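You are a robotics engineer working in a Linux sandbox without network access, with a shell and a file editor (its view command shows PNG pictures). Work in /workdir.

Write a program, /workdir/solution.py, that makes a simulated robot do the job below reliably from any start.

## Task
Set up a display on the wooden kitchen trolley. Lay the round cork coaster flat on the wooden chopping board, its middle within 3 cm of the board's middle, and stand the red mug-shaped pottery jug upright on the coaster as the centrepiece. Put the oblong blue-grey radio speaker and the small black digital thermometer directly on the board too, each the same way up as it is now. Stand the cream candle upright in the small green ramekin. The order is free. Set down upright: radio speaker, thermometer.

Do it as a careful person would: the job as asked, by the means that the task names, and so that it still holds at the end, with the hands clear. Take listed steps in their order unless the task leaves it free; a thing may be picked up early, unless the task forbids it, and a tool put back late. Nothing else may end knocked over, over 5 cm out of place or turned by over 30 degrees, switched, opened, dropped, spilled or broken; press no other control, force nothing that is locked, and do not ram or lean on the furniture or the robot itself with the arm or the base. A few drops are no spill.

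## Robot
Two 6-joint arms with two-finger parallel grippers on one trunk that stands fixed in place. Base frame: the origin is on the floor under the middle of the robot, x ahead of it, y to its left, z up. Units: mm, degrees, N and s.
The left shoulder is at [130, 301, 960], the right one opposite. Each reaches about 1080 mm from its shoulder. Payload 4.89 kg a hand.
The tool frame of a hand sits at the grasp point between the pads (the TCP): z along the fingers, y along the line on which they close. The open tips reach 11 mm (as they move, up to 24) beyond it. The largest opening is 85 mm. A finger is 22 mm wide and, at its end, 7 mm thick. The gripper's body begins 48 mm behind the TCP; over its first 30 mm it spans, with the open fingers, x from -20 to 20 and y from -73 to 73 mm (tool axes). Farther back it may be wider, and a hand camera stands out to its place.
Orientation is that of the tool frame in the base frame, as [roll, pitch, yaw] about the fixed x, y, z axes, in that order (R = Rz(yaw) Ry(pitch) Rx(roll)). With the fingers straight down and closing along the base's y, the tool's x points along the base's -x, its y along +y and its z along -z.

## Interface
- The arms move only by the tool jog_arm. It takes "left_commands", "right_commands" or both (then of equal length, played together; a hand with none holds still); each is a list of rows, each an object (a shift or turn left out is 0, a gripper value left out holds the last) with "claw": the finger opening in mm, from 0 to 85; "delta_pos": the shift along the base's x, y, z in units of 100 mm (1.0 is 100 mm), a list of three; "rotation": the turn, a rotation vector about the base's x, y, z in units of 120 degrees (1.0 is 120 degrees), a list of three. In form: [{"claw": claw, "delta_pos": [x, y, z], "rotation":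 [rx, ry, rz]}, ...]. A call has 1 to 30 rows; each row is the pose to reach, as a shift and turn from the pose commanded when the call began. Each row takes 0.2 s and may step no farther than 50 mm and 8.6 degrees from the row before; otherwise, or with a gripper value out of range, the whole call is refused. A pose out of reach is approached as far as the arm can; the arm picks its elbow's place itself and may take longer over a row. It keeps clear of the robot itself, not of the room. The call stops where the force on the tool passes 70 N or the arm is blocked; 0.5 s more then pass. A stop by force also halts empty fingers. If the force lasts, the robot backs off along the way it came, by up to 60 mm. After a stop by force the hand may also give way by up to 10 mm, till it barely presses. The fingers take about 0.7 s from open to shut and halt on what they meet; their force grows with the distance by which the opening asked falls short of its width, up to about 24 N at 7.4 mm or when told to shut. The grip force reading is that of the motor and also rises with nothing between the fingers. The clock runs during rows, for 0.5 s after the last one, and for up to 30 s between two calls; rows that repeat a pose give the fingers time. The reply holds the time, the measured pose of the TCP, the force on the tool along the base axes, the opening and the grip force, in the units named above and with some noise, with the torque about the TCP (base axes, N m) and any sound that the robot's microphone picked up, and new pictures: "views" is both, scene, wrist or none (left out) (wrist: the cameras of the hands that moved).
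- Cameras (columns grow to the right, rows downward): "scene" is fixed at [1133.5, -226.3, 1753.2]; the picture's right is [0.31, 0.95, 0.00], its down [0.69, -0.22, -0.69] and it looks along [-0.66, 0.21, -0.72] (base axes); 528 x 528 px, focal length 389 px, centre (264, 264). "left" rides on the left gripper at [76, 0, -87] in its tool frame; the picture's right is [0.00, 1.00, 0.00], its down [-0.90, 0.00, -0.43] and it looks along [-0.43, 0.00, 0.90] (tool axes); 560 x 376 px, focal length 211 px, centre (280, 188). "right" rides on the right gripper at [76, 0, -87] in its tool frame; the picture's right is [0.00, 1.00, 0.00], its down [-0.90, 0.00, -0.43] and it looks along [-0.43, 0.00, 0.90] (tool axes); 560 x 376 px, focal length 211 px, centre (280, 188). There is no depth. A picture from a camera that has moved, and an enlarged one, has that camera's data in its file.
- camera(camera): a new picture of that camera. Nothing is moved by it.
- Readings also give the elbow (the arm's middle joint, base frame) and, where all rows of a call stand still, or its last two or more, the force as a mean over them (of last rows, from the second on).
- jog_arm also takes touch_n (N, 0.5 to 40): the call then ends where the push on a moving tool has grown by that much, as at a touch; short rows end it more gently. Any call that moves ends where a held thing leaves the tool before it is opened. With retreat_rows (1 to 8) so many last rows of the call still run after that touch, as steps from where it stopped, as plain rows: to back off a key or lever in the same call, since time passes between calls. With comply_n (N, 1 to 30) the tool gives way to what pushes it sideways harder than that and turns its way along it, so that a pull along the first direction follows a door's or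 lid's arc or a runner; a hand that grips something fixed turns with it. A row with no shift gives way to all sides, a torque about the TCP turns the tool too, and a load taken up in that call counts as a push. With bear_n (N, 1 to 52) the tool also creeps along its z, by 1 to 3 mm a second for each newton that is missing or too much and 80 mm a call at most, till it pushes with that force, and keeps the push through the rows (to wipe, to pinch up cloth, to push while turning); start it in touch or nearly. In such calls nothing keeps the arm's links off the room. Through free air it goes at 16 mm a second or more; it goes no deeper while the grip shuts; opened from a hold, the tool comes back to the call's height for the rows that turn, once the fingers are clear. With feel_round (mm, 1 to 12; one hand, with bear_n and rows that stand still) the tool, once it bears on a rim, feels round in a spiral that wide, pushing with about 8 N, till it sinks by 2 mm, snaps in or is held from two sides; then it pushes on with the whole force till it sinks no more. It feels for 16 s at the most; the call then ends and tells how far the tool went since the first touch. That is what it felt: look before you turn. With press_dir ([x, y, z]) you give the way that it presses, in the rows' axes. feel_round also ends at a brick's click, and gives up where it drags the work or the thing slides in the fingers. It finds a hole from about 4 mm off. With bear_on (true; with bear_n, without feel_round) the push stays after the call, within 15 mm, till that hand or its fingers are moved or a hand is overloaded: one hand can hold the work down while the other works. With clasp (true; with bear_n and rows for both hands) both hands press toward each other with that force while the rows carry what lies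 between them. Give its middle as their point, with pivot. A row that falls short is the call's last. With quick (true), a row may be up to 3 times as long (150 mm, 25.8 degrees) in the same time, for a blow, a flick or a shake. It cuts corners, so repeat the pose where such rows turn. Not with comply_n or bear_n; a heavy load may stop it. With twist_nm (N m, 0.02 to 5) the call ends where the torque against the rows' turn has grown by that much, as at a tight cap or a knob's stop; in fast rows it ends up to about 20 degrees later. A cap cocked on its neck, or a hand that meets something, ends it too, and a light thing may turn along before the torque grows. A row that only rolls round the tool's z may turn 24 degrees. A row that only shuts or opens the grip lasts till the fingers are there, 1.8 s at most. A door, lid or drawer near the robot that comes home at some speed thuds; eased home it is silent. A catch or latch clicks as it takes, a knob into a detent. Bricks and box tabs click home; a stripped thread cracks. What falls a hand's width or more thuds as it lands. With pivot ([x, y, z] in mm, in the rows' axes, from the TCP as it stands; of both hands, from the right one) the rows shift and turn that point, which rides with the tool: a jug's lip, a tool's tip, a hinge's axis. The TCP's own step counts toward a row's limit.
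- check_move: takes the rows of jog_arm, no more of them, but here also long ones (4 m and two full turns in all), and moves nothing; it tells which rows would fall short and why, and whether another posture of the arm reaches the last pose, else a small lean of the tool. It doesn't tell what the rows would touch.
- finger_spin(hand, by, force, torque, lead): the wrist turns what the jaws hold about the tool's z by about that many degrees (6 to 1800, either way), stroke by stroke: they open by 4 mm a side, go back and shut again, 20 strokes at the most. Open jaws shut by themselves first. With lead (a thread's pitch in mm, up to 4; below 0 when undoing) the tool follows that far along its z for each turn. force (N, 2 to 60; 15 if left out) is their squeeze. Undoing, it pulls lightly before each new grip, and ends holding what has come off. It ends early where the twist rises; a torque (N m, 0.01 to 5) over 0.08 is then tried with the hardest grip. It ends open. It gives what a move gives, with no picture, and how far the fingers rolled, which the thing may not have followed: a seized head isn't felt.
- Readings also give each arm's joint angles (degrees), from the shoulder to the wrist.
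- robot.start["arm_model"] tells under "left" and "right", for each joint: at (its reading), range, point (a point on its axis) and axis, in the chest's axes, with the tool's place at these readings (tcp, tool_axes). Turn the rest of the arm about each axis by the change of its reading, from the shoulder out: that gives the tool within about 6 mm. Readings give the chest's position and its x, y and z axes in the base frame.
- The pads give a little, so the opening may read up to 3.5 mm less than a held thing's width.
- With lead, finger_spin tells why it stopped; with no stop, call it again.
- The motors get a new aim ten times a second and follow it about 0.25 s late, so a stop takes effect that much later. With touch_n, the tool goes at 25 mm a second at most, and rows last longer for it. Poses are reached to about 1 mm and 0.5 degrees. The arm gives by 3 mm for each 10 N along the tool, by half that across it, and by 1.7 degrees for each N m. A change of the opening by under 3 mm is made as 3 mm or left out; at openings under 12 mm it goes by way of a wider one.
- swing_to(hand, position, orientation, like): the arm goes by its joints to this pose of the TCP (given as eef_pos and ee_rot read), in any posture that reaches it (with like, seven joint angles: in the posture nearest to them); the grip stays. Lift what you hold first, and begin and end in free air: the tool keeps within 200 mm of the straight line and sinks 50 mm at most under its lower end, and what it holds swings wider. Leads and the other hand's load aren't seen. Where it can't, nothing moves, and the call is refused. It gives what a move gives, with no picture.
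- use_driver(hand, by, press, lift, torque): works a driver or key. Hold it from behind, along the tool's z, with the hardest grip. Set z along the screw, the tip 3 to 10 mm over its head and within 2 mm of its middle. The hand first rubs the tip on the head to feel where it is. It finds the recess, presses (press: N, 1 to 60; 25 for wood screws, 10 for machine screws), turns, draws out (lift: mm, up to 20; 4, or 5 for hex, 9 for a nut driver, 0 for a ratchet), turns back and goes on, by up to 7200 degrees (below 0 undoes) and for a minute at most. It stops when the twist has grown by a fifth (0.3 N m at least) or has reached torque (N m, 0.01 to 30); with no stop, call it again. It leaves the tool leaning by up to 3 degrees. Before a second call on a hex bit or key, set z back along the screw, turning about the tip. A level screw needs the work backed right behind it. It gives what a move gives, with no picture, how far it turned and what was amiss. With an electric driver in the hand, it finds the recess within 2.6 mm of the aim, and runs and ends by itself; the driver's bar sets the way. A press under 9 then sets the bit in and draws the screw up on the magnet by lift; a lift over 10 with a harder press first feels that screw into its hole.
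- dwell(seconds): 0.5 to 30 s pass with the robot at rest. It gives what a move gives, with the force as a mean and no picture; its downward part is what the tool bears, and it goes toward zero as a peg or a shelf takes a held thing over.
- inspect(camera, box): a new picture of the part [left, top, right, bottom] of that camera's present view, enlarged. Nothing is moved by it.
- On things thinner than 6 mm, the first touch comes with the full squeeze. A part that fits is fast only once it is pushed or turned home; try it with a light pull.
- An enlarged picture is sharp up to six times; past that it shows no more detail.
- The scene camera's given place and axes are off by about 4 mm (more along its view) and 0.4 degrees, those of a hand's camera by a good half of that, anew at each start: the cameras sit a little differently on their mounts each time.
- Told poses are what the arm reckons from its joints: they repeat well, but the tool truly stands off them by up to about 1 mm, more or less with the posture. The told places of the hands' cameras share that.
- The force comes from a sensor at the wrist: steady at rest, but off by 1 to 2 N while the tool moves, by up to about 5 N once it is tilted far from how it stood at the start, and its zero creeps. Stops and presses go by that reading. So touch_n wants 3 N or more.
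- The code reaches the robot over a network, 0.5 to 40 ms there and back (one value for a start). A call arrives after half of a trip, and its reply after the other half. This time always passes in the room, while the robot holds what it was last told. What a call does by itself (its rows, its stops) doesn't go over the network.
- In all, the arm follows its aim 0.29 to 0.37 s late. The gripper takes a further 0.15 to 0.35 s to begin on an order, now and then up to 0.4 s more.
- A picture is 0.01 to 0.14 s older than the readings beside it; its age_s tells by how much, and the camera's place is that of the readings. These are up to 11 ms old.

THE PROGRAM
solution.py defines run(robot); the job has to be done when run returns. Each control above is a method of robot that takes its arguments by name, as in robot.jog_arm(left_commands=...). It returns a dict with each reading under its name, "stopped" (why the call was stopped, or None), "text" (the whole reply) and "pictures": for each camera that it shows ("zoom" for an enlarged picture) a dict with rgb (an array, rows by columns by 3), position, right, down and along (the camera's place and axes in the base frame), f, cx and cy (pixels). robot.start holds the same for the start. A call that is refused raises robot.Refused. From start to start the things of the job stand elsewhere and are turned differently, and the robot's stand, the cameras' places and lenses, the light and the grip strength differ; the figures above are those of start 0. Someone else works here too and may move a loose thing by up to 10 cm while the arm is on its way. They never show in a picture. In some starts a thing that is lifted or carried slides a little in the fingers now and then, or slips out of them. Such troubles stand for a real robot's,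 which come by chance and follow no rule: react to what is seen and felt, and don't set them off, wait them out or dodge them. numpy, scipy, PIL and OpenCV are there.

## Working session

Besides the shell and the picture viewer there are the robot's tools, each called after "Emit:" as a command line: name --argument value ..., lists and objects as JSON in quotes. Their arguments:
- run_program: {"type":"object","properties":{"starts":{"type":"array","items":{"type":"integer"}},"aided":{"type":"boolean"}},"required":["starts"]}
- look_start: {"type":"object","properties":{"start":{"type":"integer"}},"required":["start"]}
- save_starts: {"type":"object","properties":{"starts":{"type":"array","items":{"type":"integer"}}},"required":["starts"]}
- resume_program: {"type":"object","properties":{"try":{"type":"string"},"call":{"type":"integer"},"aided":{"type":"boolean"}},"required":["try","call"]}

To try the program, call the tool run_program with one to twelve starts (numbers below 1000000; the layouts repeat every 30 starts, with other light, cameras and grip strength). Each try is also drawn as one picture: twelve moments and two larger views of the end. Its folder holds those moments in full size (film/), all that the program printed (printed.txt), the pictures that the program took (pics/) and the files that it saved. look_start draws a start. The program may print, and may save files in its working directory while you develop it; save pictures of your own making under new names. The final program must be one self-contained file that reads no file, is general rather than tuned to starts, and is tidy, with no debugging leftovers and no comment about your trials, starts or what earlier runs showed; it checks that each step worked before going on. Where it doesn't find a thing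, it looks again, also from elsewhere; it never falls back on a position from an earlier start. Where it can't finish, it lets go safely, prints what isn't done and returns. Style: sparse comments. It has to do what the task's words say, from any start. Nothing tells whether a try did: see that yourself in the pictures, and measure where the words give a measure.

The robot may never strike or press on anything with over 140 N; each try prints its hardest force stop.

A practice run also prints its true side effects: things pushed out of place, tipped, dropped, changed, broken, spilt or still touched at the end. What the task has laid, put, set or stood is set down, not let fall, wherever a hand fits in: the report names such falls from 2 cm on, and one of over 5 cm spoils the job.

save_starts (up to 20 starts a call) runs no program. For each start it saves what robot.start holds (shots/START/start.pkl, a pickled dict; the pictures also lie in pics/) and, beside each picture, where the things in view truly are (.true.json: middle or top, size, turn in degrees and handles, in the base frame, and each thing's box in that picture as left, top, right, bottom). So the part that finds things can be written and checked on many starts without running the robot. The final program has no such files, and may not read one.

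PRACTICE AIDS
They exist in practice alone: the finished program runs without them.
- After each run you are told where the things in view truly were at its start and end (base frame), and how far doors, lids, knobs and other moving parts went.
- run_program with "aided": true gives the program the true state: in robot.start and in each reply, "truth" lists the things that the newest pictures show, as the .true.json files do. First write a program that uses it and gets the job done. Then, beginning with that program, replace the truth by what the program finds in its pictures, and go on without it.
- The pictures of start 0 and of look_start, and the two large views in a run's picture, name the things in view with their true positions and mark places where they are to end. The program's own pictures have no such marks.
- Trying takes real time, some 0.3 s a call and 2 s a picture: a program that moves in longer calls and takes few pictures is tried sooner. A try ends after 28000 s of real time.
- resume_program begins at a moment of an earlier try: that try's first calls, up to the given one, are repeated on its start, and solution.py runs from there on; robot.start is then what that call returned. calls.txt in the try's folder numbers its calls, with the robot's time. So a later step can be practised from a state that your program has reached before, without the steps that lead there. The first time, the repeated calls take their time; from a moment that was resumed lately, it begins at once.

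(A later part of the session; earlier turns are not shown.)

Emit:
run_program --starts '[100,101,102,103,104,105,106,107,108,109]' --aided false

```text
start 100: the program ran to its end; ended at 432 s after 258 calls; force stops 0; side effects: none; picture: runs/020_start100/film.png
truly, at the start (base frame, mm): cork coaster middle [815.0, 100.0, 902.0], turned 0.0 degrees; chopping board middle [559.0, 206.0, 909.0], turned -2.0 degrees; pottery jug middle [820.0, 271.0, 950.0], turned 90.0 degrees; radio speaker middle [470.0, 495.0, 931.0], turned 0.0 degrees; room thermometer middle [338.0, 459.0, 927.0], turned -119.0 degrees; candle middle [456.0, 401.0, 950.0], turned 32.0 degrees; ramekin middle [651.0, 413.0, 922.0], turned 89.0 degrees; cocoa sachet middle [735.0, 461.0, 971.0], turned -69.0 degrees; cocoa sachet middle [748.0, 490.0, 974.0], turned -159.0 degrees; cocoa sachet middle [764.0, 448.0, 974.0], turned 21.0 degrees; sachet tin middle [756.0, 469.0, 957.0], turned -2.0 degrees; cocoa sachet middle [777.0, 477.0, 971.0], turned 111.0 degrees; onion middle [763.0, 377.0, 932.0], turned 0.0 degrees; kitchen trolley drawer middle [590.0, 209.0, 804.0], slid to 0.0 (shut 0.0, open 280.0)
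truly, at the end (base frame, mm): cork coaster middle [559.0, 207.0, 920.0], turned 1.0 degrees; chopping board middle [559.0, 206.0, 909.0], turned -2.0 degrees; pottery jug middle [558.0, 229.0, 973.0], turned 91.0 degrees; radio speaker middle [422.0, 208.0, 949.0], turned 88.0 degrees; room thermometer middle [706.0, 130.0, 945.0], turned -92.0 degrees; candle middle [652.0, 414.0, 955.0], turned 32.0 degrees; ramekin middle [651.0, 413.0, 922.0], turned 89.0 degrees
truly, parts that move: kitchen trolley drawer slides from 0 (shut) to 280 (open) mm: 0 at the start, 0 to 0 on the way, 0 at the end
The display is set up.

start 101: the program ran to its end; ended at 446 s after 276 calls; force stops 0; side effects: none; picture: runs/020_start101/film.png
truly, at the start (base frame, mm): cork coaster middle [815.0, 100.0, 902.0], turned 0.0 degrees; chopping board middle [559.0, 206.0, 909.0], turned -2.0 degrees; pottery jug middle [820.0, 271.0, 950.0], turned 90.0 degrees; radio speaker middle [470.0, 495.0, 931.0], turned 0.0 degrees; room thermometer middle [546.0, 418.0, 927.0], turned 117.0 degrees; candle middle [473.0, 418.0, 950.0], turned 146.0 degrees; ramekin middle [647.0, 463.0, 922.0], turned -81.0 degrees; cocoa sachet middle [735.0, 461.0, 971.0], turned -69.0 degrees; cocoa sachet middle [748.0, 490.0, 974.0], turned -159.0 degrees; cocoa sachet middle [764.0, 448.0, 974.0], turned 21.0 degrees; sachet tin middle [756.0, 469.0, 957.0], turned -2.0 degrees; cocoa sachet middle [777.0, 477.0, 971.0], turned 111.0 degrees
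truly, at the end (base frame, mm): cork coaster middle [559.0, 207.0, 920.0], turned 1.0 degrees; chopping board middle [559.0, 206.0, 909.0], turned -2.0 degrees; pottery jug middle [558.0, 227.0, 973.0], turned 90.0 degrees; radio speaker middle [421.0, 209.0, 949.0], turned 88.0 degrees; room thermometer middle [704.0, 132.0, 945.0], turned 88.0 degrees; candle middle [646.0, 466.0, 955.0], turned 128.0 degrees; ramekin middle [647.0, 463.0, 922.0], turned -81.0 degrees
truly, parts that move: kitchen trolley drawer slides from 0 (shut) to 280 (open) mm: 0 at the start, 0 to 0 on the way, 0 at the end
The display is set up.

start 102: the program ran to its end; ended at 400 s after 244 calls; force stops 0; side effects: none; picture: runs/020_start102/film.png
truly, at the start (base frame, mm): cork coaster middle [815.0, 100.0, 902.0], turned 0.0 degrees; chopping board middle [559.0, 206.0, 909.0], turned -2.0 degrees; pottery jug middle [820.0, 271.0, 950.0], turned 90.0 degrees; radio speaker middle [455.0, 494.0, 931.0], turned -174.0 degrees; room thermometer middle [416.0, 396.0, 927.0], turned 83.0 degrees; candle middle [543.0, 406.0, 950.0], turned -3.0 degrees; ramekin middle [640.0, 440.0, 922.0], turned 0.0 degrees; cocoa sachet middle [748.0, 490.0, 974.0], turned -159.0 degrees; cocoa sachet middle [735.0, 461.0, 971.0], turned -69.0 degrees; cocoa sachet middle [777.0, 477.0, 971.0], turned 111.0 degrees; cocoa sachet middle [764.0, 448.0, 974.0], turned 21.0 degrees; sachet tin middle [756.0, 469.0, 957.0], turned -2.0 degrees; onion middle [763.0, 377.0, 932.0], turned 0.0 degrees
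truly, at the end (base frame, mm): cork coaster middle [559.0, 206.0, 920.0], turned 1.0 degrees; chopping board middle [559.0, 206.0, 909.0], turned -2.0 degrees; pottery jug middle [558.0, 226.0, 973.0], turned 90.0 degrees; radio speaker middle [420.0, 210.0, 949.0], turned -92.0 degrees; room thermometer middle [705.0, 130.0, 945.0], turned 88.0 degrees; candle middle [642.0, 442.0, 955.0], turned -2.0 degrees; ramekin middle [640.0, 440.0, 922.0], turned 0.0 degrees
truly, parts that move: kitchen trolley drawer slides from 0 (shut) to 280 (open) mm: 0 at the start, 0 to 0 on the way, 0 at the end
The display is set up.

start 103: the program ran to its end; ended at 437 s after 265 calls; force stops 0; side effects: none; picture: runs/020_start103/film.png
truly, at the start (base frame, mm): cork coaster middle [815.0, 100.0, 902.0], turned 0.0 degrees; chopping board middle [495.0, 187.0, 909.0], turned 10.0 degrees; pottery jug middle [820.0, 271.0, 950.0], turned 90.0 degrees; radio speaker middle [470.0, 495.0, 931.0], turned 0.0 degrees; room thermometer middle [351.0, 498.0, 927.0], turned 84.0 degrees; candle middle [489.0, 417.0, 950.0], turned 3.0 degrees; ramekin middle [634.0, 473.0, 922.0], turned -20.0 degrees; cocoa sachet middle [735.0, 461.0, 971.0], turned -69.0 degrees; cocoa sachet middle [748.0, 490.0, 974.0], turned -159.0 degrees; cocoa sachet middle [764.0, 448.0, 974.0], turned 21.0 degrees; sachet tin middle [756.0, 469.0, 957.0], turned -2.0 degrees; cocoa sachet middle [777.0, 477.0, 971.0], turned 111.0 degrees; onion middle [763.0, 377.0, 932.0], turned 0.0 degrees
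truly, at the end (base frame, mm): cork coaster middle [495.0, 187.0, 920.0], turned 1.0 degrees; chopping board middle [495.0, 187.0, 909.0], turned 10.0 degrees; pottery jug middle [495.0, 209.0, 973.0], turned 91.0 degrees; radio speaker middle [358.0, 165.0, 949.0], turned -80.0 degrees; room thermometer middle [652.0, 145.0, 945.0], turned 100.0 degrees; candle middle [635.0, 473.0, 955.0], turned 3.0 degrees; ramekin middle [634.0, 473.0, 922.0], turned -20.0 degrees; wooden turner middle [935.0, 415.0, 1042.0], turned -126.0 degrees; wooden spoon middle [914.0, 450.0, 1043.0], turned -180.0 degrees; cocoa sachet middle [764.0, 448.0, 974.0], turned 21.0 degrees; cocoa sachet middle [735.0, 461.0, 971.0], turned -69.0 degrees; cocoa sachet middle [748.0, 490.0, 974.0], turned -159.0 degrees; cocoa sachet middle [777.0, 477.0, 971.0], turned 111.0 degrees; onion middle [764.0, 377.0, 932.0], turned 0.0 degrees; sachet tin middle [756.0, 469.0, 957.0], turned -2.0 degrees; white wine bottle middle [1012.0, 335.0, 1050.0], turned 25.0 degrees
truly, parts that move: kitchen trolley drawer slides from 0 (shut) to 280 (open) mm: 0 at the start, 0 to 0 on the way, 0 at the end
The display is set up.

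start 104: the program ran to its end; ended at 432 s after 266 calls; force stops 0; side effects: none; picture: runs/020_start104/film.png
truly, at the start (base frame, mm): cork coaster middle [815.0, 100.0, 902.0], turned 0.0 degrees; chopping board middle [559.0, 206.0, 909.0], turned -2.0 degrees; pottery jug middle [820.0, 271.0, 950.0], turned 90.0 degrees; radio speaker middle [470.0, 495.0, 931.0], turned 0.0 degrees; room thermometer middle [352.0, 416.0, 927.0], turned 113.0 degrees; candle middle [460.0, 409.0, 950.0], turned 121.0 degrees; ramekin middle [630.0, 469.0, 922.0], turned -135.0 degrees; cocoa sachet middle [735.0, 461.0, 971.0], turned -69.0 degrees; cocoa sachet middle [748.0, 490.0, 974.0], turned -159.0 degrees; cocoa sachet middle [764.0, 448.0, 974.0], turned 21.0 degrees; sachet tin middle [756.0, 469.0, 957.0], turned -2.0 degrees; cocoa sachet middle [777.0, 477.0, 971.0], turned 111.0 degrees; onion middle [763.0, 377.0, 932.0], turned 0.0 degrees
truly, at the end (base frame, mm): cork coaster middle [559.0, 207.0, 920.0], turned 1.0 degrees; chopping board middle [559.0, 206.0, 909.0], turned -2.0 degrees; pottery jug middle [556.0, 227.0, 973.0], turned 94.0 degrees; radio speaker middle [419.0, 213.0, 949.0], turned 88.0 degrees; room thermometer middle [703.0, 131.0, 945.0], turned 88.0 degrees; candle middle [631.0, 468.0, 955.0], turned 121.0 degrees; ramekin middle [630.0, 469.0, 922.0], turned -135.0 degrees
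truly, parts that move: kitchen trolley drawer slides from 0 (shut) to 280 (open) mm: 0 at the start, 0 to 0 on the way, 0 at the end
The display is set up.

start 105: the program ran to its end; ended at 448 s after 263 calls; force stops 0; side effects: none; picture: runs/020_start105/film.png
truly, at the start (base frame, mm): cork coaster middle [815.0, 79.0, 902.0], turned 163.0 degrees; chopping board middle [490.0, 214.0, 909.0], turned 179.0 degrees; pottery jug middle [804.0, 246.0, 950.0], turned 11.0 degrees; radio speaker middle [470.0, 495.0, 931.0], turned 0.0 degrees; room thermometer middle [337.0, 461.0, 927.0], turned -110.0 degrees; candle middle [490.0, 415.0, 950.0], turned 172.0 degrees; ramekin middle [635.0, 470.0, 922.0], turned 110.0 degrees; cocoa sachet middle [735.0, 461.0, 971.0], turned -69.0 degrees; cocoa sachet middle [748.0, 490.0, 974.0], turned -159.0 degrees; cocoa sachet middle [764.0, 448.0, 974.0], turned 21.0 degrees; cocoa sachet middle [777.0, 477.0, 971.0], turned 111.0 degrees; sachet tin middle [756.0, 469.0, 957.0], turned -2.0 degrees; onion middle [763.0, 377.0, 932.0], turned 0.0 degrees
truly, at the end (base frame, mm): cork coaster middle [491.0, 216.0, 920.0], turned 162.0 degrees; chopping board middle [490.0, 214.0, 909.0], turned 179.0 degrees; pottery jug middle [511.0, 220.0, 973.0], turned 12.0 degrees; radio speaker middle [353.0, 213.0, 949.0], turned 90.0 degrees; room thermometer middle [636.0, 141.0, 945.0], turned -91.0 degrees; candle middle [635.0, 472.0, 955.0], turned -173.0 degrees; ramekin middle [635.0, 470.0, 922.0], turned 110.0 degrees; wooden turner middle [935.0, 415.0, 1042.0], turned -126.0 degrees; wooden spoon middle [914.0, 450.0, 1043.0], turned -180.0 degrees; cocoa sachet middle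 [764.0, 448.0, 974.0], turned 21.0 degrees; cocoa sachet middle [735.0, 461.0, 971.0], turned -69.0 degrees; cocoa sachet middle [748.0, 490.0, 974.0], turned -159.0 degrees; cocoa sachet middle [777.0, 477.0, 971.0], turned 111.0 degrees; onion middle [764.0, 377.0, 932.0], turned 0.0 degrees; nylon spoon middle [935.0, 485.0, 1039.0], turned 120.0 degrees; wooden spoon middle [976.0, 414.0, 1043.0], turned -60.0 degrees
truly, parts that move: kitchen trolley drawer slides from 0 (shut) to 280 (open) mm: 0 at the start, 0 to 0 on the way, 0 at the end
The display is set up.

start 106: the program ran to its end; ended at 431 s after 262 calls; force stops 0; side effects: none; picture: runs/020_start106/film.png
truly, at the start (base frame, mm): cork coaster middle [815.0, 150.0, 902.0], turned 0.0 degrees; chopping board middle [559.0, 256.0, 909.0], turned -2.0 degrees; pottery jug middle [820.0, 321.0, 950.0], turned 90.0 degrees; radio speaker middle [409.0, 546.0, 931.0], turned 6.0 degrees; room thermometer middle [551.0, 454.0, 927.0], turned 169.0 degrees; candle middle [464.0, 454.0, 950.0], turned 117.0 degrees; ramekin middle [642.0, 471.0, 922.0], turned -4.0 degrees; cocoa sachet middle [735.0, 511.0, 971.0], turned -69.0 degrees; cocoa sachet middle [748.0, 540.0, 974.0], turned -159.0 degrees; cocoa sachet middle [764.0, 498.0, 974.0], turned 21.0 degrees; cocoa sachet middle [777.0, 527.0, 971.0], turned 111.0 degrees; sachet tin middle [756.0, 519.0, 957.0], turned -2.0 degrees; onion middle [763.0, 427.0, 932.0], turned 0.0 degrees
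truly, at the end (base frame, mm): cork coaster middle [560.0, 256.0, 920.0], turned 1.0 degrees; chopping board middle [559.0, 256.0, 909.0], turned -2.0 degrees; pottery jug middle [559.0, 277.0, 973.0], turned 91.0 degrees; radio speaker middle [421.0, 262.0, 949.0], turned 88.0 degrees; room thermometer middle [704.0, 181.0, 945.0], turned 88.0 degrees; candle middle [643.0, 474.0, 955.0], turned 117.0 degrees; ramekin middle [642.0, 471.0, 922.0], turned -4.0 degrees
truly, parts that move: kitchen trolley drawer slides from 0 (shut) to 280 (open) mm: 0 at the start, 0 to 0 on the way, 0 at the end
The display is set up.

start 107: the program ran to its end; ended at 453 s after 274 calls; force stops 0; side effects: none; picture: runs/020_start107/film.png
truly, at the start (base frame, mm): cork coaster middle [815.0, 100.0, 902.0], turned 0.0 degrees; chopping board middle [559.0, 206.0, 909.0], turned -2.0 degrees; pottery jug middle [820.0, 271.0, 950.0], turned 90.0 degrees; radio speaker middle [470.0, 495.0, 931.0], turned 0.0 degrees; room thermometer middle [399.0, 413.0, 927.0], turned 113.0 degrees; candle middle [519.0, 416.0, 950.0], turned -16.0 degrees; ramekin middle [628.0, 450.0, 922.0], turned -123.0 degrees; cocoa sachet middle [735.0, 461.0, 971.0], turned -69.0 degrees; cocoa sachet middle [748.0, 490.0, 974.0], turned -159.0 degrees; cocoa sachet middle [764.0, 448.0, 974.0], turned 21.0 degrees; cocoa sachet middle [777.0, 477.0, 971.0], turned 111.0 degrees; sachet tin middle [756.0, 469.0, 957.0], turned -2.0 degrees; onion middle [763.0, 377.0, 932.0], turned 0.0 degrees; wooden spoon middle [914.0, 450.0, 1043.0], turned -180.0 degrees
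truly, at the end (base frame, mm): cork coaster middle [561.0, 207.0, 920.0], turned 1.0 degrees; chopping board middle [559.0, 206.0, 909.0], turned -2.0 degrees; pottery jug middle [559.0, 229.0, 973.0], turned 94.0 degrees; radio speaker middle [421.0, 213.0, 949.0], turned 88.0 degrees; room thermometer middle [705.0, 131.0, 945.0], turned 88.0 degrees; candle middle [629.0, 452.0, 955.0], turned -15.0 degrees; ramekin middle [628.0, 450.0, 922.0], turned -123.0 degrees
truly, parts that move: kitchen trolley drawer slides from 0 (shut) to 280 (open) mm: 0 at the start, 0 to 0 on the way, 0 at the end
Looking again: the jug slides too far in the fingers.
The display is set up.

start 108: the program ran to its end; ended at 419 s after 256 calls; force stops 0; side effects: none; picture: runs/020_start108/film.png
truly, at the start (base frame, mm): cork coaster middle [815.0, 150.0, 902.0], turned 0.0 degrees; chopping board middle [498.0, 210.0, 909.0], turned 179.0 degrees; pottery jug middle [829.0, 293.0, 950.0], turned 104.0 degrees; radio speaker middle [470.0, 545.0, 931.0], turned 0.0 degrees; room thermometer middle [390.0, 442.0, 927.0], turned -72.0 degrees; candle middle [550.0, 456.0, 950.0], turned -108.0 degrees; ramekin middle [648.0, 467.0, 922.0], turned -90.0 degrees; cocoa sachet middle [735.0, 511.0, 971.0], turned -69.0 degrees; cocoa sachet middle [748.0, 540.0, 974.0], turned -159.0 degrees; cocoa sachet middle [764.0, 498.0, 974.0], turned 21.0 degrees; sachet tin middle [756.0, 519.0, 957.0], turned -2.0 degrees; cocoa sachet middle [777.0, 527.0, 971.0], turned 111.0 degrees; onion middle [763.0, 427.0, 932.0], turned 0.0 degrees; kitchen trolley drawer middle [590.0, 259.0, 804.0], slid to 0.0 (shut 0.0, open 280.0); wooden spoon middle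 [914.0, 500.0, 1043.0], turned -180.0 degrees
truly, at the end (base frame, mm): cork coaster middle [499.0, 210.0, 920.0], turned 1.0 degrees; chopping board middle [498.0, 210.0, 909.0], turned 179.0 degrees; pottery jug middle [493.0, 230.0, 973.0], turned 108.0 degrees; radio speaker middle [360.0, 216.0, 949.0], turned 89.0 degrees; room thermometer middle [644.0, 137.0, 945.0], turned -91.0 degrees; candle middle [648.0, 469.0, 955.0], turned -107.0 degrees; ramekin middle [648.0, 467.0, 922.0], turned -90.0 degrees; wooden turner middle [935.0, 465.0, 1042.0], turned -126.0 degrees; wooden spoon middle [914.0, 500.0, 1043.0], turned -180.0 degrees; cocoa sachet middle [764.0, 498.0, 974.0], turned 21.0 degrees; cocoa sachet middle [735.0, 511.0, 971.0], turned -69.0 degrees; onion middle [763.0, 427.0, 932.0], turned 0.0 degrees; cocoa sachet middle [748.0, 540.0, 974.0], turned -159.0 degrees; wooden spoon middle [976.0, 464.0, 1043.0], turned -60.0 degrees; cocoa sachet middle [777.0, 527.0, 971.0], turned 111.0 degrees; nylon spoon middle [935.0, 535.0, 1039.0], turned 120.0 degrees
truly, parts that move: kitchen trolley drawer slides from 0 (shut) to 280 (open) mm: 0 at the start, 0 to 0 on the way, 0 at the end
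The display is set up.

start 109: the program ran to its end; ended at 429 s after 269 calls; force stops 0; side effects: none; picture: runs/020_start109/film.png
truly, at the start (base frame, mm): cork coaster middle [789.0, 79.0, 902.0], turned 56.0 degrees; chopping board middle [483.0, 195.0, 909.0], turned -4.0 degrees; pottery jug middle [820.0, 271.0, 950.0], turned 90.0 degrees; radio speaker middle [470.0, 495.0, 931.0], turned 0.0 degrees; room thermometer middle [344.0, 482.0, 927.0], turned -74.0 degrees; candle middle [450.0, 415.0, 950.0], turned 115.0 degrees; ramekin middle [633.0, 491.0, 922.0], turned 2.0 degrees; kitchen trolley drawer middle [590.0, 209.0, 804.0], slid to 0.0 (shut 0.0, open 280.0)
truly, at the end (base frame, mm): cork coaster middle [484.0, 196.0, 920.0], turned 58.0 degrees; chopping board middle [483.0, 195.0, 909.0], turned -4.0 degrees; pottery jug middle [482.0, 217.0, 973.0], turned 90.0 degrees; radio speaker middle [343.0, 206.0, 949.0], turned 86.0 degrees; room thermometer middle [625.0, 115.0, 945.0], turned -94.0 degrees; candle middle [632.0, 492.0, 955.0], turned 115.0 degrees; ramekin middle [633.0, 491.0, 922.0], turned 2.0 degrees; wooden turner middle [935.0, 415.0, 1042.0], turned -126.0 degrees; wooden spoon middle [914.0, 450.0, 1043.0], turned -180.0 degrees; cocoa sachet middle [764.0, 448.0, 974.0], turned 21.0 degrees; cocoa sachet middle [735.0, 461.0, 971.0], turned -69.0 degrees; cocoa sachet middle [748.0, 490.0, 974.0], turned -159.0 degrees; cocoa sachet middle [777.0, 477.0, 971.0], turned 111.0 degrees; onion middle [764.0, 377.0, 932.0], turned 0.0 degrees; sachet tin middle [756.0, 469.0, 957.0], turned -2.0 degrees; white wine bottle middle [1012.0, 335.0, 1050.0], turned 25.0 degrees
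truly, parts that move: kitchen trolley drawer slides from 0 (shut) to 280 (open) mm: 0 at the start, 0 to 0 on the way, 0 at the end
The display is set up.
```

View /workdir/runs/020_start107/film.png

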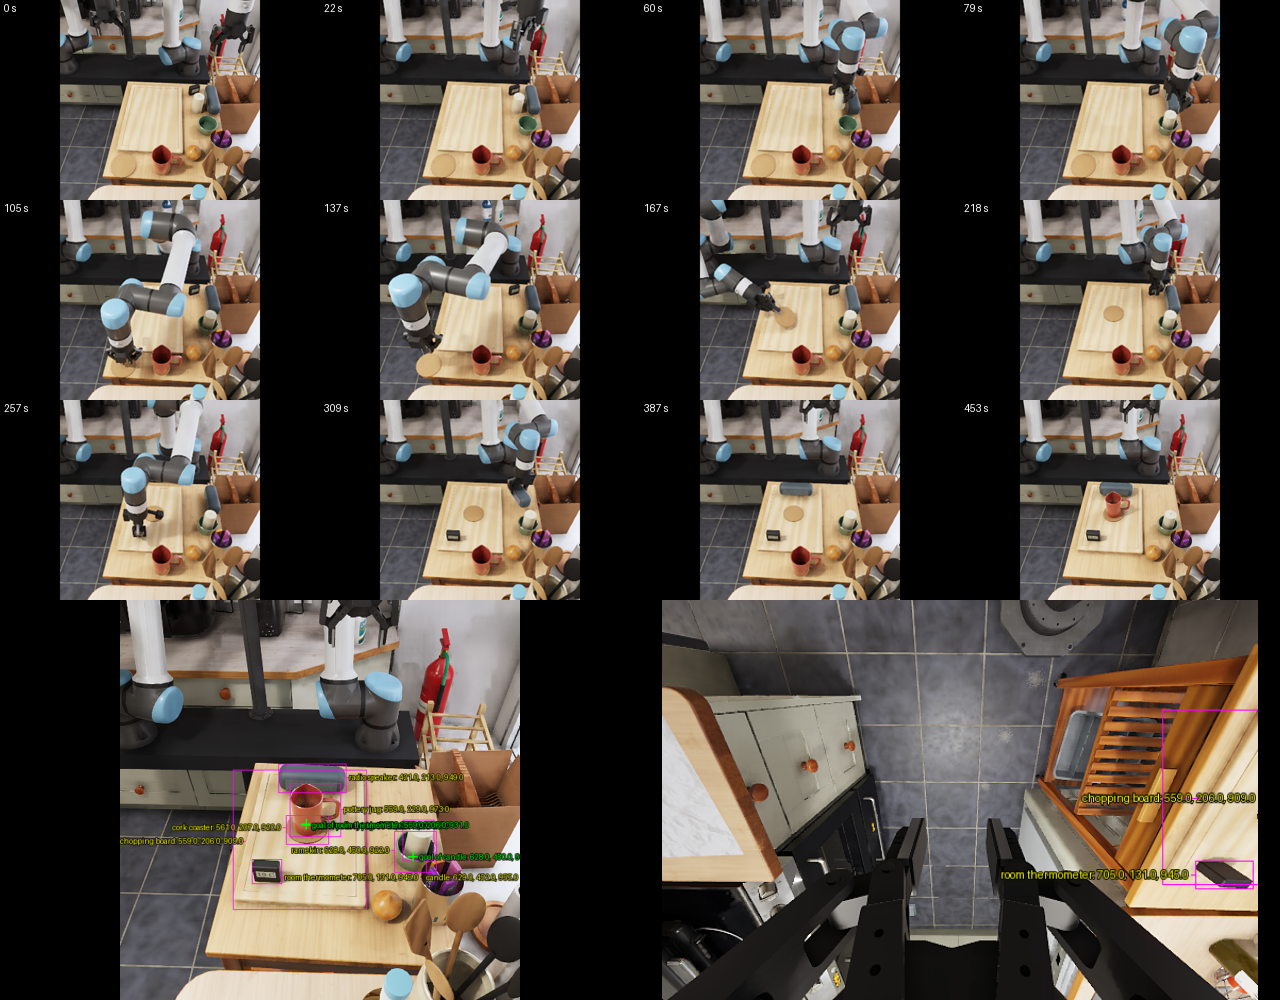

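```bash
cd /workdir && cp solution.py solution_ok_020.py && ls runs/020_start107 runs/020_start107/film && cat runs/020_start107/printed.txt && tail -5 runs/020_start107/calls.txt
```

```text
runs/020_start107:
calls.txt
film
film.png
pics
printed.txt
solution.py

runs/020_start107/film:
00_0s.png
01_22s.png
02_60s.png
03_79s.png
04_105s.png
05_137s.png
06_167s.png
07_218s.png
08_257s.png
09_309s.png
10_387s.png
11_453s.png
Looking again: the jug slides too far in the fingers.
The display is set up.
270 447.0 s jog_arm
271 450.1 s jog_arm
272 450.1 s inspect
273 453.2 s jog_arm
274 453.2 s inspect
```

Emit:
run_program --starts '[110,111,112,113,114,115,116,117,118,119]' --aided false

```text
start 110: the program ran to its end; ended at 511 s after 240 calls; force stops 0; side effects: none; picture: runs/021_start110/film.png
truly, at the start (base frame, mm): cork coaster middle [815.0, 150.0, 902.0], turned 0.0 degrees; chopping board middle [559.0, 256.0, 909.0], turned -2.0 degrees; pottery jug middle [820.0, 321.0, 950.0], turned 90.0 degrees; radio speaker middle [470.0, 545.0, 931.0], turned 0.0 degrees; room thermometer middle [409.0, 455.0, 927.0], turned 96.0 degrees; candle middle [520.0, 450.0, 950.0], turned 0.0 degrees; ramekin middle [628.0, 519.0, 922.0], turned -133.0 degrees; cocoa sachet middle [735.0, 511.0, 971.0], turned -69.0 degrees; cocoa sachet middle [748.0, 540.0, 974.0], turned -159.0 degrees; cocoa sachet middle [764.0, 498.0, 974.0], turned 21.0 degrees; cocoa sachet middle [777.0, 527.0, 971.0], turned 111.0 degrees; sachet tin middle [756.0, 519.0, 957.0], turned -2.0 degrees; onion middle [763.0, 427.0, 932.0], turned 0.0 degrees
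truly, at the end (base frame, mm): cork coaster middle [815.0, 150.0, 902.0], turned 0.0 degrees; chopping board middle [559.0, 256.0, 909.0], turned -2.0 degrees; pottery jug middle [820.0, 321.0, 950.0], turned 90.0 degrees; radio speaker middle [420.0, 261.0, 949.0], turned 88.0 degrees; room thermometer middle [703.0, 181.0, 945.0], turned 88.0 degrees; candle middle [629.0, 519.0, 955.0], turned 0.0 degrees; ramekin middle [628.0, 519.0, 922.0], turned -133.0 degrees
truly, parts that move: kitchen trolley drawer slides from 0 (shut) to 280 (open) mm: 0 at the start, 0 to 0 on the way, 0 at the end
Not done: coaster, jug

start 111: the program ran to its end; ended at 437 s after 273 calls; force stops 0; side effects: none; picture: runs/021_start111/film.png
truly, at the start (base frame, mm): cork coaster middle [815.0, 100.0, 902.0], turned 0.0 degrees; chopping board middle [559.0, 206.0, 909.0], turned -2.0 degrees; pottery jug middle [820.0, 271.0, 950.0], turned 90.0 degrees; radio speaker middle [470.0, 495.0, 931.0], turned 0.0 degrees; room thermometer middle [349.0, 451.0, 927.0], turned -91.0 degrees; candle middle [410.0, 415.0, 950.0], turned 73.0 degrees; ramekin middle [654.0, 487.0, 922.0], turned 179.0 degrees; cocoa sachet middle [735.0, 461.0, 971.0], turned -69.0 degrees; cocoa sachet middle [748.0, 490.0, 974.0], turned -159.0 degrees; cocoa sachet middle [764.0, 448.0, 974.0], turned 21.0 degrees
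truly, at the end (base frame, mm): cork coaster middle [560.0, 207.0, 920.0], turned 0.0 degrees; chopping board middle [559.0, 206.0, 909.0], turned -2.0 degrees; pottery jug middle [559.0, 229.0, 973.0], turned 91.0 degrees; radio speaker middle [420.0, 213.0, 949.0], turned 88.0 degrees; room thermometer middle [705.0, 133.0, 945.0], turned -92.0 degrees; candle middle [655.0, 489.0, 955.0], turned 91.0 degrees; ramekin middle [654.0, 487.0, 922.0], turned 179.0 degrees
truly, parts that move: kitchen trolley drawer slides from 0 (shut) to 280 (open) mm: 0 at the start, 0 to 0 on the way, 0 at the end
The display is set up.

start 112: the program ran to its end; ended at 432 s after 268 calls; force stops 0; side effects: none; picture: runs/021_start112/film.png
truly, at the start (base frame, mm): cork coaster middle [815.0, 100.0, 902.0], turned 0.0 degrees; chopping board middle [526.0, 151.0, 909.0], turned -4.0 degrees; pottery jug middle [828.0, 229.0, 950.0], turned 87.0 degrees; radio speaker middle [470.0, 495.0, 931.0], turned 0.0 degrees; room thermometer middle [387.0, 337.0, 927.0], turned 21.0 degrees; candle middle [497.0, 402.0, 950.0], turned 111.0 degrees; ramekin middle [629.0, 443.0, 922.0], turned -105.0 degrees; cocoa sachet middle [735.0, 461.0, 971.0], turned -69.0 degrees; cocoa sachet middle [748.0, 490.0, 974.0], turned -159.0 degrees; cocoa sachet middle [764.0, 448.0, 974.0], turned 21.0 degrees; sachet tin middle [756.0, 469.0, 957.0], turned -2.0 degrees; cocoa sachet middle [777.0, 477.0, 971.0], turned 111.0 degrees
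truly, at the end (base frame, mm): cork coaster middle [527.0, 151.0, 920.0], turned 1.0 degrees; chopping board middle [526.0, 151.0, 909.0], turned -4.0 degrees; pottery jug middle [527.0, 172.0, 973.0], turned 88.0 degrees; radio speaker middle [387.0, 162.0, 949.0], turned 86.0 degrees; room thermometer middle [667.0, 72.0, 945.0], turned 86.0 degrees; candle middle [631.0, 444.0, 955.0], turned 111.0 degrees; ramekin middle [629.0, 443.0, 922.0], turned -105.0 degrees; wooden turner middle [935.0, 415.0, 1042.0], turned -126.0 degrees; wooden spoon middle [914.0, 450.0, 1043.0], turned -180.0 degrees; cocoa sachet middle [764.0, 448.0, 974.0], turned 21.0 degrees; cocoa sachet middle [735.0, 461.0, 971.0], turned -69.0 degrees; cocoa sachet middle [748.0, 490.0, 974.0], turned -159.0 degrees; cocoa sachet middle [777.0, 477.0, 971.0], turned 111.0 degrees; onion middle [763.0, 377.0, 932.0], turned 0.0 degrees; nylon spoon middle [935.0, 485.0, 1039.0], turned 120.0 degrees; sachet tin middle [756.0, 469.0, 957.0], turned -2.0 degrees
truly, parts that move: kitchen trolley drawer slides from 0 (shut) to 280 (open) mm: 0 at the start, 0 to 0 on the way, 0 at the end
The display is set up.

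start 113: the program ran to its end; ended at 419 s after 242 calls; force stops 0; side effects: none; picture: runs/021_start113/film.png
truly, at the start (base frame, mm): cork coaster middle [815.0, 100.0, 902.0], turned 0.0 degrees; chopping board middle [559.0, 206.0, 909.0], turned -2.0 degrees; pottery jug middle [820.0, 271.0, 950.0], turned 90.0 degrees; radio speaker middle [470.0, 495.0, 931.0], turned 0.0 degrees; room thermometer middle [418.0, 423.0, 927.0], turned 130.0 degrees; candle middle [520.0, 400.0, 950.0], turned 0.0 degrees; ramekin middle [618.0, 433.0, 922.0], turned -79.0 degrees; cocoa sachet middle [735.0, 461.0, 971.0], turned -69.0 degrees; cocoa sachet middle [748.0, 490.0, 974.0], turned -159.0 degrees; cocoa sachet middle [764.0, 448.0, 974.0], turned 21.0 degrees; cocoa sachet middle [777.0, 477.0, 971.0], turned 111.0 degrees; sachet tin middle [756.0, 469.0, 957.0], turned -2.0 degrees; onion middle [763.0, 377.0, 932.0], turned 0.0 degrees; wooden spoon middle [914.0, 450.0, 1043.0], turned -180.0 degrees; nylon spoon middle [935.0, 485.0, 1039.0], turned 120.0 degrees
truly, at the end (base frame, mm): cork coaster middle [560.0, 207.0, 920.0], turned 1.0 degrees; chopping board middle [559.0, 206.0, 909.0], turned -2.0 degrees; pottery jug middle [559.0, 228.0, 973.0], turned 90.0 degrees; radio speaker middle [421.0, 211.0, 949.0], turned 88.0 degrees; room thermometer middle [705.0, 129.0, 945.0], turned 88.0 degrees; candle middle [619.0, 434.0, 955.0], turned 1.0 degrees; ramekin middle [618.0, 433.0, 922.0], turned -79.0 degrees
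truly, parts that move: kitchen trolley drawer slides from 0 (shut) to 280 (open) mm: 0 at the start, 0 to 0 on the way, 0 at the end
The display is set up.

start 114: the program ran to its end; ended at 420 s after 258 calls; force stops 0; side effects: none; picture: runs/021_start114/film.png
truly, at the start (base frame, mm): cork coaster middle [815.0, 100.0, 902.0], turned 0.0 degrees; chopping board middle [490.0, 168.0, 909.0], turned 6.0 degrees; pottery jug middle [820.0, 271.0, 950.0], turned 90.0 degrees; radio speaker middle [463.0, 478.0, 931.0], turned 175.0 degrees; room thermometer middle [415.0, 382.0, 927.0], turned -169.0 degrees; candle middle [490.0, 396.0, 950.0], turned 163.0 degrees; ramekin middle [644.0, 388.0, 922.0], turned 0.0 degrees; cocoa sachet middle [735.0, 461.0, 971.0], turned -69.0 degrees; cocoa sachet middle [748.0, 490.0, 974.0], turned -159.0 degrees; cocoa sachet middle [764.0, 448.0, 974.0], turned 21.0 degrees; sachet tin middle [756.0, 469.0, 957.0], turned -2.0 degrees; cocoa sachet middle [777.0, 477.0, 971.0], turned 111.0 degrees; onion middle [763.0, 377.0, 932.0], turned 0.0 degrees
truly, at the end (base frame, mm): cork coaster middle [491.0, 168.0, 920.0], turned 2.0 degrees; chopping board middle [490.0, 168.0, 909.0], turned 6.0 degrees; pottery jug middle [491.0, 192.0, 973.0], turned 91.0 degrees; radio speaker middle [353.0, 158.0, 949.0], turned 96.0 degrees; room thermometer middle [646.0, 115.0, 945.0], turned -84.0 degrees; candle middle [644.0, 390.0, 955.0], turned 163.0 degrees; ramekin middle [644.0, 388.0, 922.0], turned 0.0 degrees; cocoa sachet middle [764.0, 448.0, 974.0], turned 21.0 degrees; cocoa sachet middle [735.0, 461.0, 971.0], turned -69.0 degrees; cocoa sachet middle [748.0, 490.0,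 974.0], turned -159.0 degrees; cocoa sachet middle [777.0, 477.0, 971.0], turned 111.0 degrees; onion middle [763.0, 377.0, 932.0], turned 0.0 degrees; sachet tin middle [756.0, 469.0, 957.0], turned -2.0 degrees; white wine bottle middle [1012.0, 335.0, 1050.0], turned 25.0 degrees
truly, parts that move: kitchen trolley drawer slides from 0 (shut) to 280 (open) mm: 0 at the start, 0 to 0 on the way, 0 at the end
The display is set up.

start 115: the program ran to its end; ended at 410 s after 240 calls; force stops 0; side effects: none; picture: runs/021_start115/film.png
truly, at the start (base frame, mm): cork coaster middle [815.0, 150.0, 902.0], turned 0.0 degrees; chopping board middle [559.0, 256.0, 909.0], turned -2.0 degrees; pottery jug middle [820.0, 321.0, 950.0], turned 90.0 degrees; radio speaker middle [403.0, 556.0, 931.0], turned 177.0 degrees; room thermometer middle [478.0, 483.0, 927.0], turned 3.0 degrees; candle middle [552.0, 475.0, 950.0], turned -90.0 degrees; ramekin middle [640.0, 490.0, 922.0], turned 0.0 degrees
truly, at the end (base frame, mm): cork coaster middle [559.0, 257.0, 920.0], turned 1.0 degrees; chopping board middle [559.0, 256.0, 909.0], turned -2.0 degrees; pottery jug middle [557.0, 279.0, 973.0], turned 90.0 degrees; radio speaker middle [423.0, 258.0, 949.0], turned -92.0 degrees; room thermometer middle [706.0, 179.0, 945.0], turned 88.0 degrees; candle middle [641.0, 491.0, 955.0], turned -90.0 degrees; ramekin middle [640.0, 490.0, 922.0], turned 0.0 degrees
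truly, parts that move: kitchen trolley drawer slides from 0 (shut) to 280 (open) mm: 0 at the start, 0 to 0 on the way, 0 at the end
The display is set up.

start 116: the program ran to its end; ended at 446 s after 266 calls; force stops 0; side effects: none; picture: runs/021_start116/film.png
truly, at the start (base frame, mm): cork coaster middle [765.0, 150.0, 902.0], turned 0.0 degrees; chopping board middle [509.0, 256.0, 909.0], turned -2.0 degrees; pottery jug middle [770.0, 321.0, 950.0], turned 90.0 degrees; radio speaker middle [420.0, 545.0, 931.0], turned 0.0 degrees; room thermometer middle [294.0, 455.0, 927.0], turned -45.0 degrees; candle middle [402.0, 465.0, 950.0], turned 68.0 degrees; ramekin middle [582.0, 532.0, 922.0], turned 17.0 degrees; cocoa sachet middle [685.0, 511.0, 971.0], turned -69.0 degrees; cocoa sachet middle [698.0, 540.0, 974.0], turned -159.0 degrees; cocoa sachet middle [714.0, 498.0, 974.0], turned 21.0 degrees; sachet tin middle [706.0, 519.0, 957.0], turned -2.0 degrees; cocoa sachet middle [727.0, 527.0, 971.0], turned 111.0 degrees; onion middle [713.0, 427.0, 932.0], turned 0.0 degrees
truly, at the end (base frame, mm): cork coaster middle [510.0, 256.0, 920.0], turned 0.0 degrees; chopping board middle [509.0, 256.0, 909.0], turned -2.0 degrees; pottery jug middle [510.0, 277.0, 973.0], turned 86.0 degrees; radio speaker middle [372.0, 260.0, 949.0], turned 88.0 degrees; room thermometer middle [657.0, 179.0, 945.0], turned -92.0 degrees; candle middle [580.0, 532.0, 955.0], turned 68.0 degrees; ramekin middle [582.0, 532.0, 922.0], turned 17.0 degrees; wooden turner middle [885.0, 465.0, 1042.0], turned -126.0 degrees; wooden spoon middle [864.0, 500.0, 1043.0], turned -180.0 degrees; cocoa sachet middle [714.0, 498.0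, 974.0], turned 21.0 degrees; cocoa sachet middle [685.0, 511.0, 971.0], turned -69.0 degrees; nylon spoon middle [885.0, 535.0, 1039.0], turned 120.0 degrees; onion middle [714.0, 427.0, 932.0], turned 0.0 degrees; cocoa sachet middle [727.0, 527.0, 971.0], turned 111.0 degrees; cocoa sachet middle [698.0, 540.0, 974.0], turned -159.0 degrees; white wine bottle middle [962.0, 385.0, 1050.0], turned 25.0 degrees
truly, parts that move: kitchen trolley drawer slides from 0 (shut) to 280 (open) mm: 0 at the start, 0 to 0 on the way, 0 at the end
The display is set up.

start 117: the program ran to its end; ended at 413 s after 256 calls; force stops 0; side effects: none; picture: runs/021_start117/film.png
truly, at the start (base frame, mm): cork coaster middle [815.0, 100.0, 902.0], turned 0.0 degrees; chopping board middle [559.0, 206.0, 909.0], turned -2.0 degrees; pottery jug middle [820.0, 271.0, 950.0], turned 90.0 degrees; radio speaker middle [499.0, 486.0, 931.0], turned -1.0 degrees; room thermometer middle [392.0, 417.0, 927.0], turned -141.0 degrees; candle middle [478.0, 403.0, 950.0], turned -61.0 degrees; ramekin middle [640.0, 440.0, 922.0], turned 0.0 degrees; cocoa sachet middle [735.0, 461.0, 971.0], turned -69.0 degrees; cocoa sachet middle [748.0, 490.0, 974.0], turned -159.0 degrees; cocoa sachet middle [764.0, 448.0, 974.0], turned 21.0 degrees; sachet tin middle [756.0, 469.0, 957.0], turned -2.0 degrees; cocoa sachet middle [777.0, 477.0, 971.0], turned 111.0 degrees
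truly, at the end (base frame, mm): cork coaster middle [560.0, 208.0, 920.0], turned 0.0 degrees; chopping board middle [559.0, 206.0, 909.0], turned -2.0 degrees; pottery jug middle [560.0, 231.0, 973.0], turned 90.0 degrees; radio speaker middle [423.0, 212.0, 949.0], turned 88.0 degrees; room thermometer middle [705.0, 129.0, 945.0], turned -92.0 degrees; candle middle [641.0, 442.0, 955.0], turned -57.0 degrees; ramekin middle [640.0, 440.0, 922.0], turned 0.0 degrees
truly, parts that move: kitchen trolley drawer slides from 0 (shut) to 280 (open) mm: 0 at the start, 0 to 0 on the way, 0 at the end; dishwasher power button slides from 0 (shut) to 3 (open) mm: -0 at the start, -0 to -0 on the way, -0 at the end
The display is set up.

start 118: the program ran to its end; ended at 428 s after 250 calls; force stops 0; side effects: none; picture: runs/021_start118/film.png
truly, at the start (base frame, mm): cork coaster middle [815.0, 150.0, 902.0], turned 0.0 degrees; chopping board middle [559.0, 256.0, 909.0], turned -2.0 degrees; pottery jug middle [820.0, 321.0, 950.0], turned 90.0 degrees; radio speaker middle [479.0, 545.0, 931.0], turned 1.0 degrees; room thermometer middle [531.0, 453.0, 927.0], turned 158.0 degrees; candle middle [452.0, 447.0, 950.0], turned -120.0 degrees; ramekin middle [640.0, 490.0, 922.0], turned 0.0 degrees; cocoa sachet middle [735.0, 511.0, 971.0], turned -69.0 degrees; cocoa sachet middle [748.0, 540.0, 974.0], turned -159.0 degrees; cocoa sachet middle [764.0, 498.0, 974.0], turned 21.0 degrees; sachet tin middle [756.0, 519.0, 957.0], turned -2.0 degrees; cocoa sachet middle [777.0, 527.0, 971.0], turned 111.0 degrees; onion middle [763.0, 427.0, 932.0], turned 0.0 degrees
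truly, at the end (base frame, mm): cork coaster middle [559.0, 256.0, 920.0], turned 1.0 degrees; chopping board middle [559.0, 256.0, 909.0], turned -2.0 degrees; pottery jug middle [557.0, 276.0, 973.0], turned 91.0 degrees; radio speaker middle [420.0, 261.0, 949.0], turned 88.0 degrees; room thermometer middle [703.0, 180.0, 945.0], turned 88.0 degrees; candle middle [641.0, 493.0, 955.0], turned -120.0 degrees; ramekin middle [640.0, 490.0, 922.0], turned 0.0 degrees
truly, parts that move: kitchen trolley drawer slides from 0 (shut) to 280 (open) mm: 0 at the start, 0 to 0 on the way, 0 at the end
The display is set up.

start 119: the program ran to its end; ended at 438 s after 254 calls; force stops 0; side effects: none; picture: runs/021_start119/film.png
truly, at the start (base frame, mm): cork coaster middle [815.0, 100.0, 902.0], turned 0.0 degrees; chopping board middle [559.0, 206.0, 909.0], turned -2.0 degrees; pottery jug middle [820.0, 271.0, 950.0], turned 90.0 degrees; radio speaker middle [470.0, 495.0, 931.0], turned 0.0 degrees; room thermometer middle [391.0, 418.0, 927.0], turned 8.0 degrees; candle middle [520.0, 400.0, 950.0], turned 0.0 degrees; ramekin middle [637.0, 458.0, 922.0], turned 109.0 degrees; cocoa sachet middle [748.0, 490.0, 974.0], turned -159.0 degrees; cocoa sachet middle [735.0, 461.0, 971.0], turned -69.0 degrees; cocoa sachet middle [764.0, 448.0, 974.0], turned 21.0 degrees; cocoa sachet middle [777.0, 477.0, 971.0], turned 111.0 degrees; sachet tin middle [756.0, 469.0, 957.0], turned -2.0 degrees; onion middle [763.0, 377.0, 932.0], turned 0.0 degrees; wooden spoon middle [914.0, 450.0, 1043.0], turned -180.0 degrees; nylon spoon middle [935.0, 485.0, 1039.0], turned 120.0 degrees; wooden turner middle [935.0, 415.0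, 1042.0], turned -126.0 degrees
truly, at the end (base frame, mm): cork coaster middle [558.0, 204.0, 920.0], turned 1.0 degrees; chopping board middle [559.0, 206.0, 909.0], turned -2.0 degrees; pottery jug middle [554.0, 222.0, 973.0], turned 90.0 degrees; radio speaker middle [416.0, 209.0, 949.0], turned 88.0 degrees; room thermometer middle [703.0, 125.0, 945.0], turned 88.0 degrees; candle middle [638.0, 455.0, 955.0], turned 0.0 degrees; ramekin middle [637.0, 458.0, 922.0], turned 109.0 degrees
truly, parts that move: kitchen trolley drawer slides from 0 (shut) to 280 (open) mm: 0 at the start, 0 to 0 on the way, 0 at the end
The display is set up.
```

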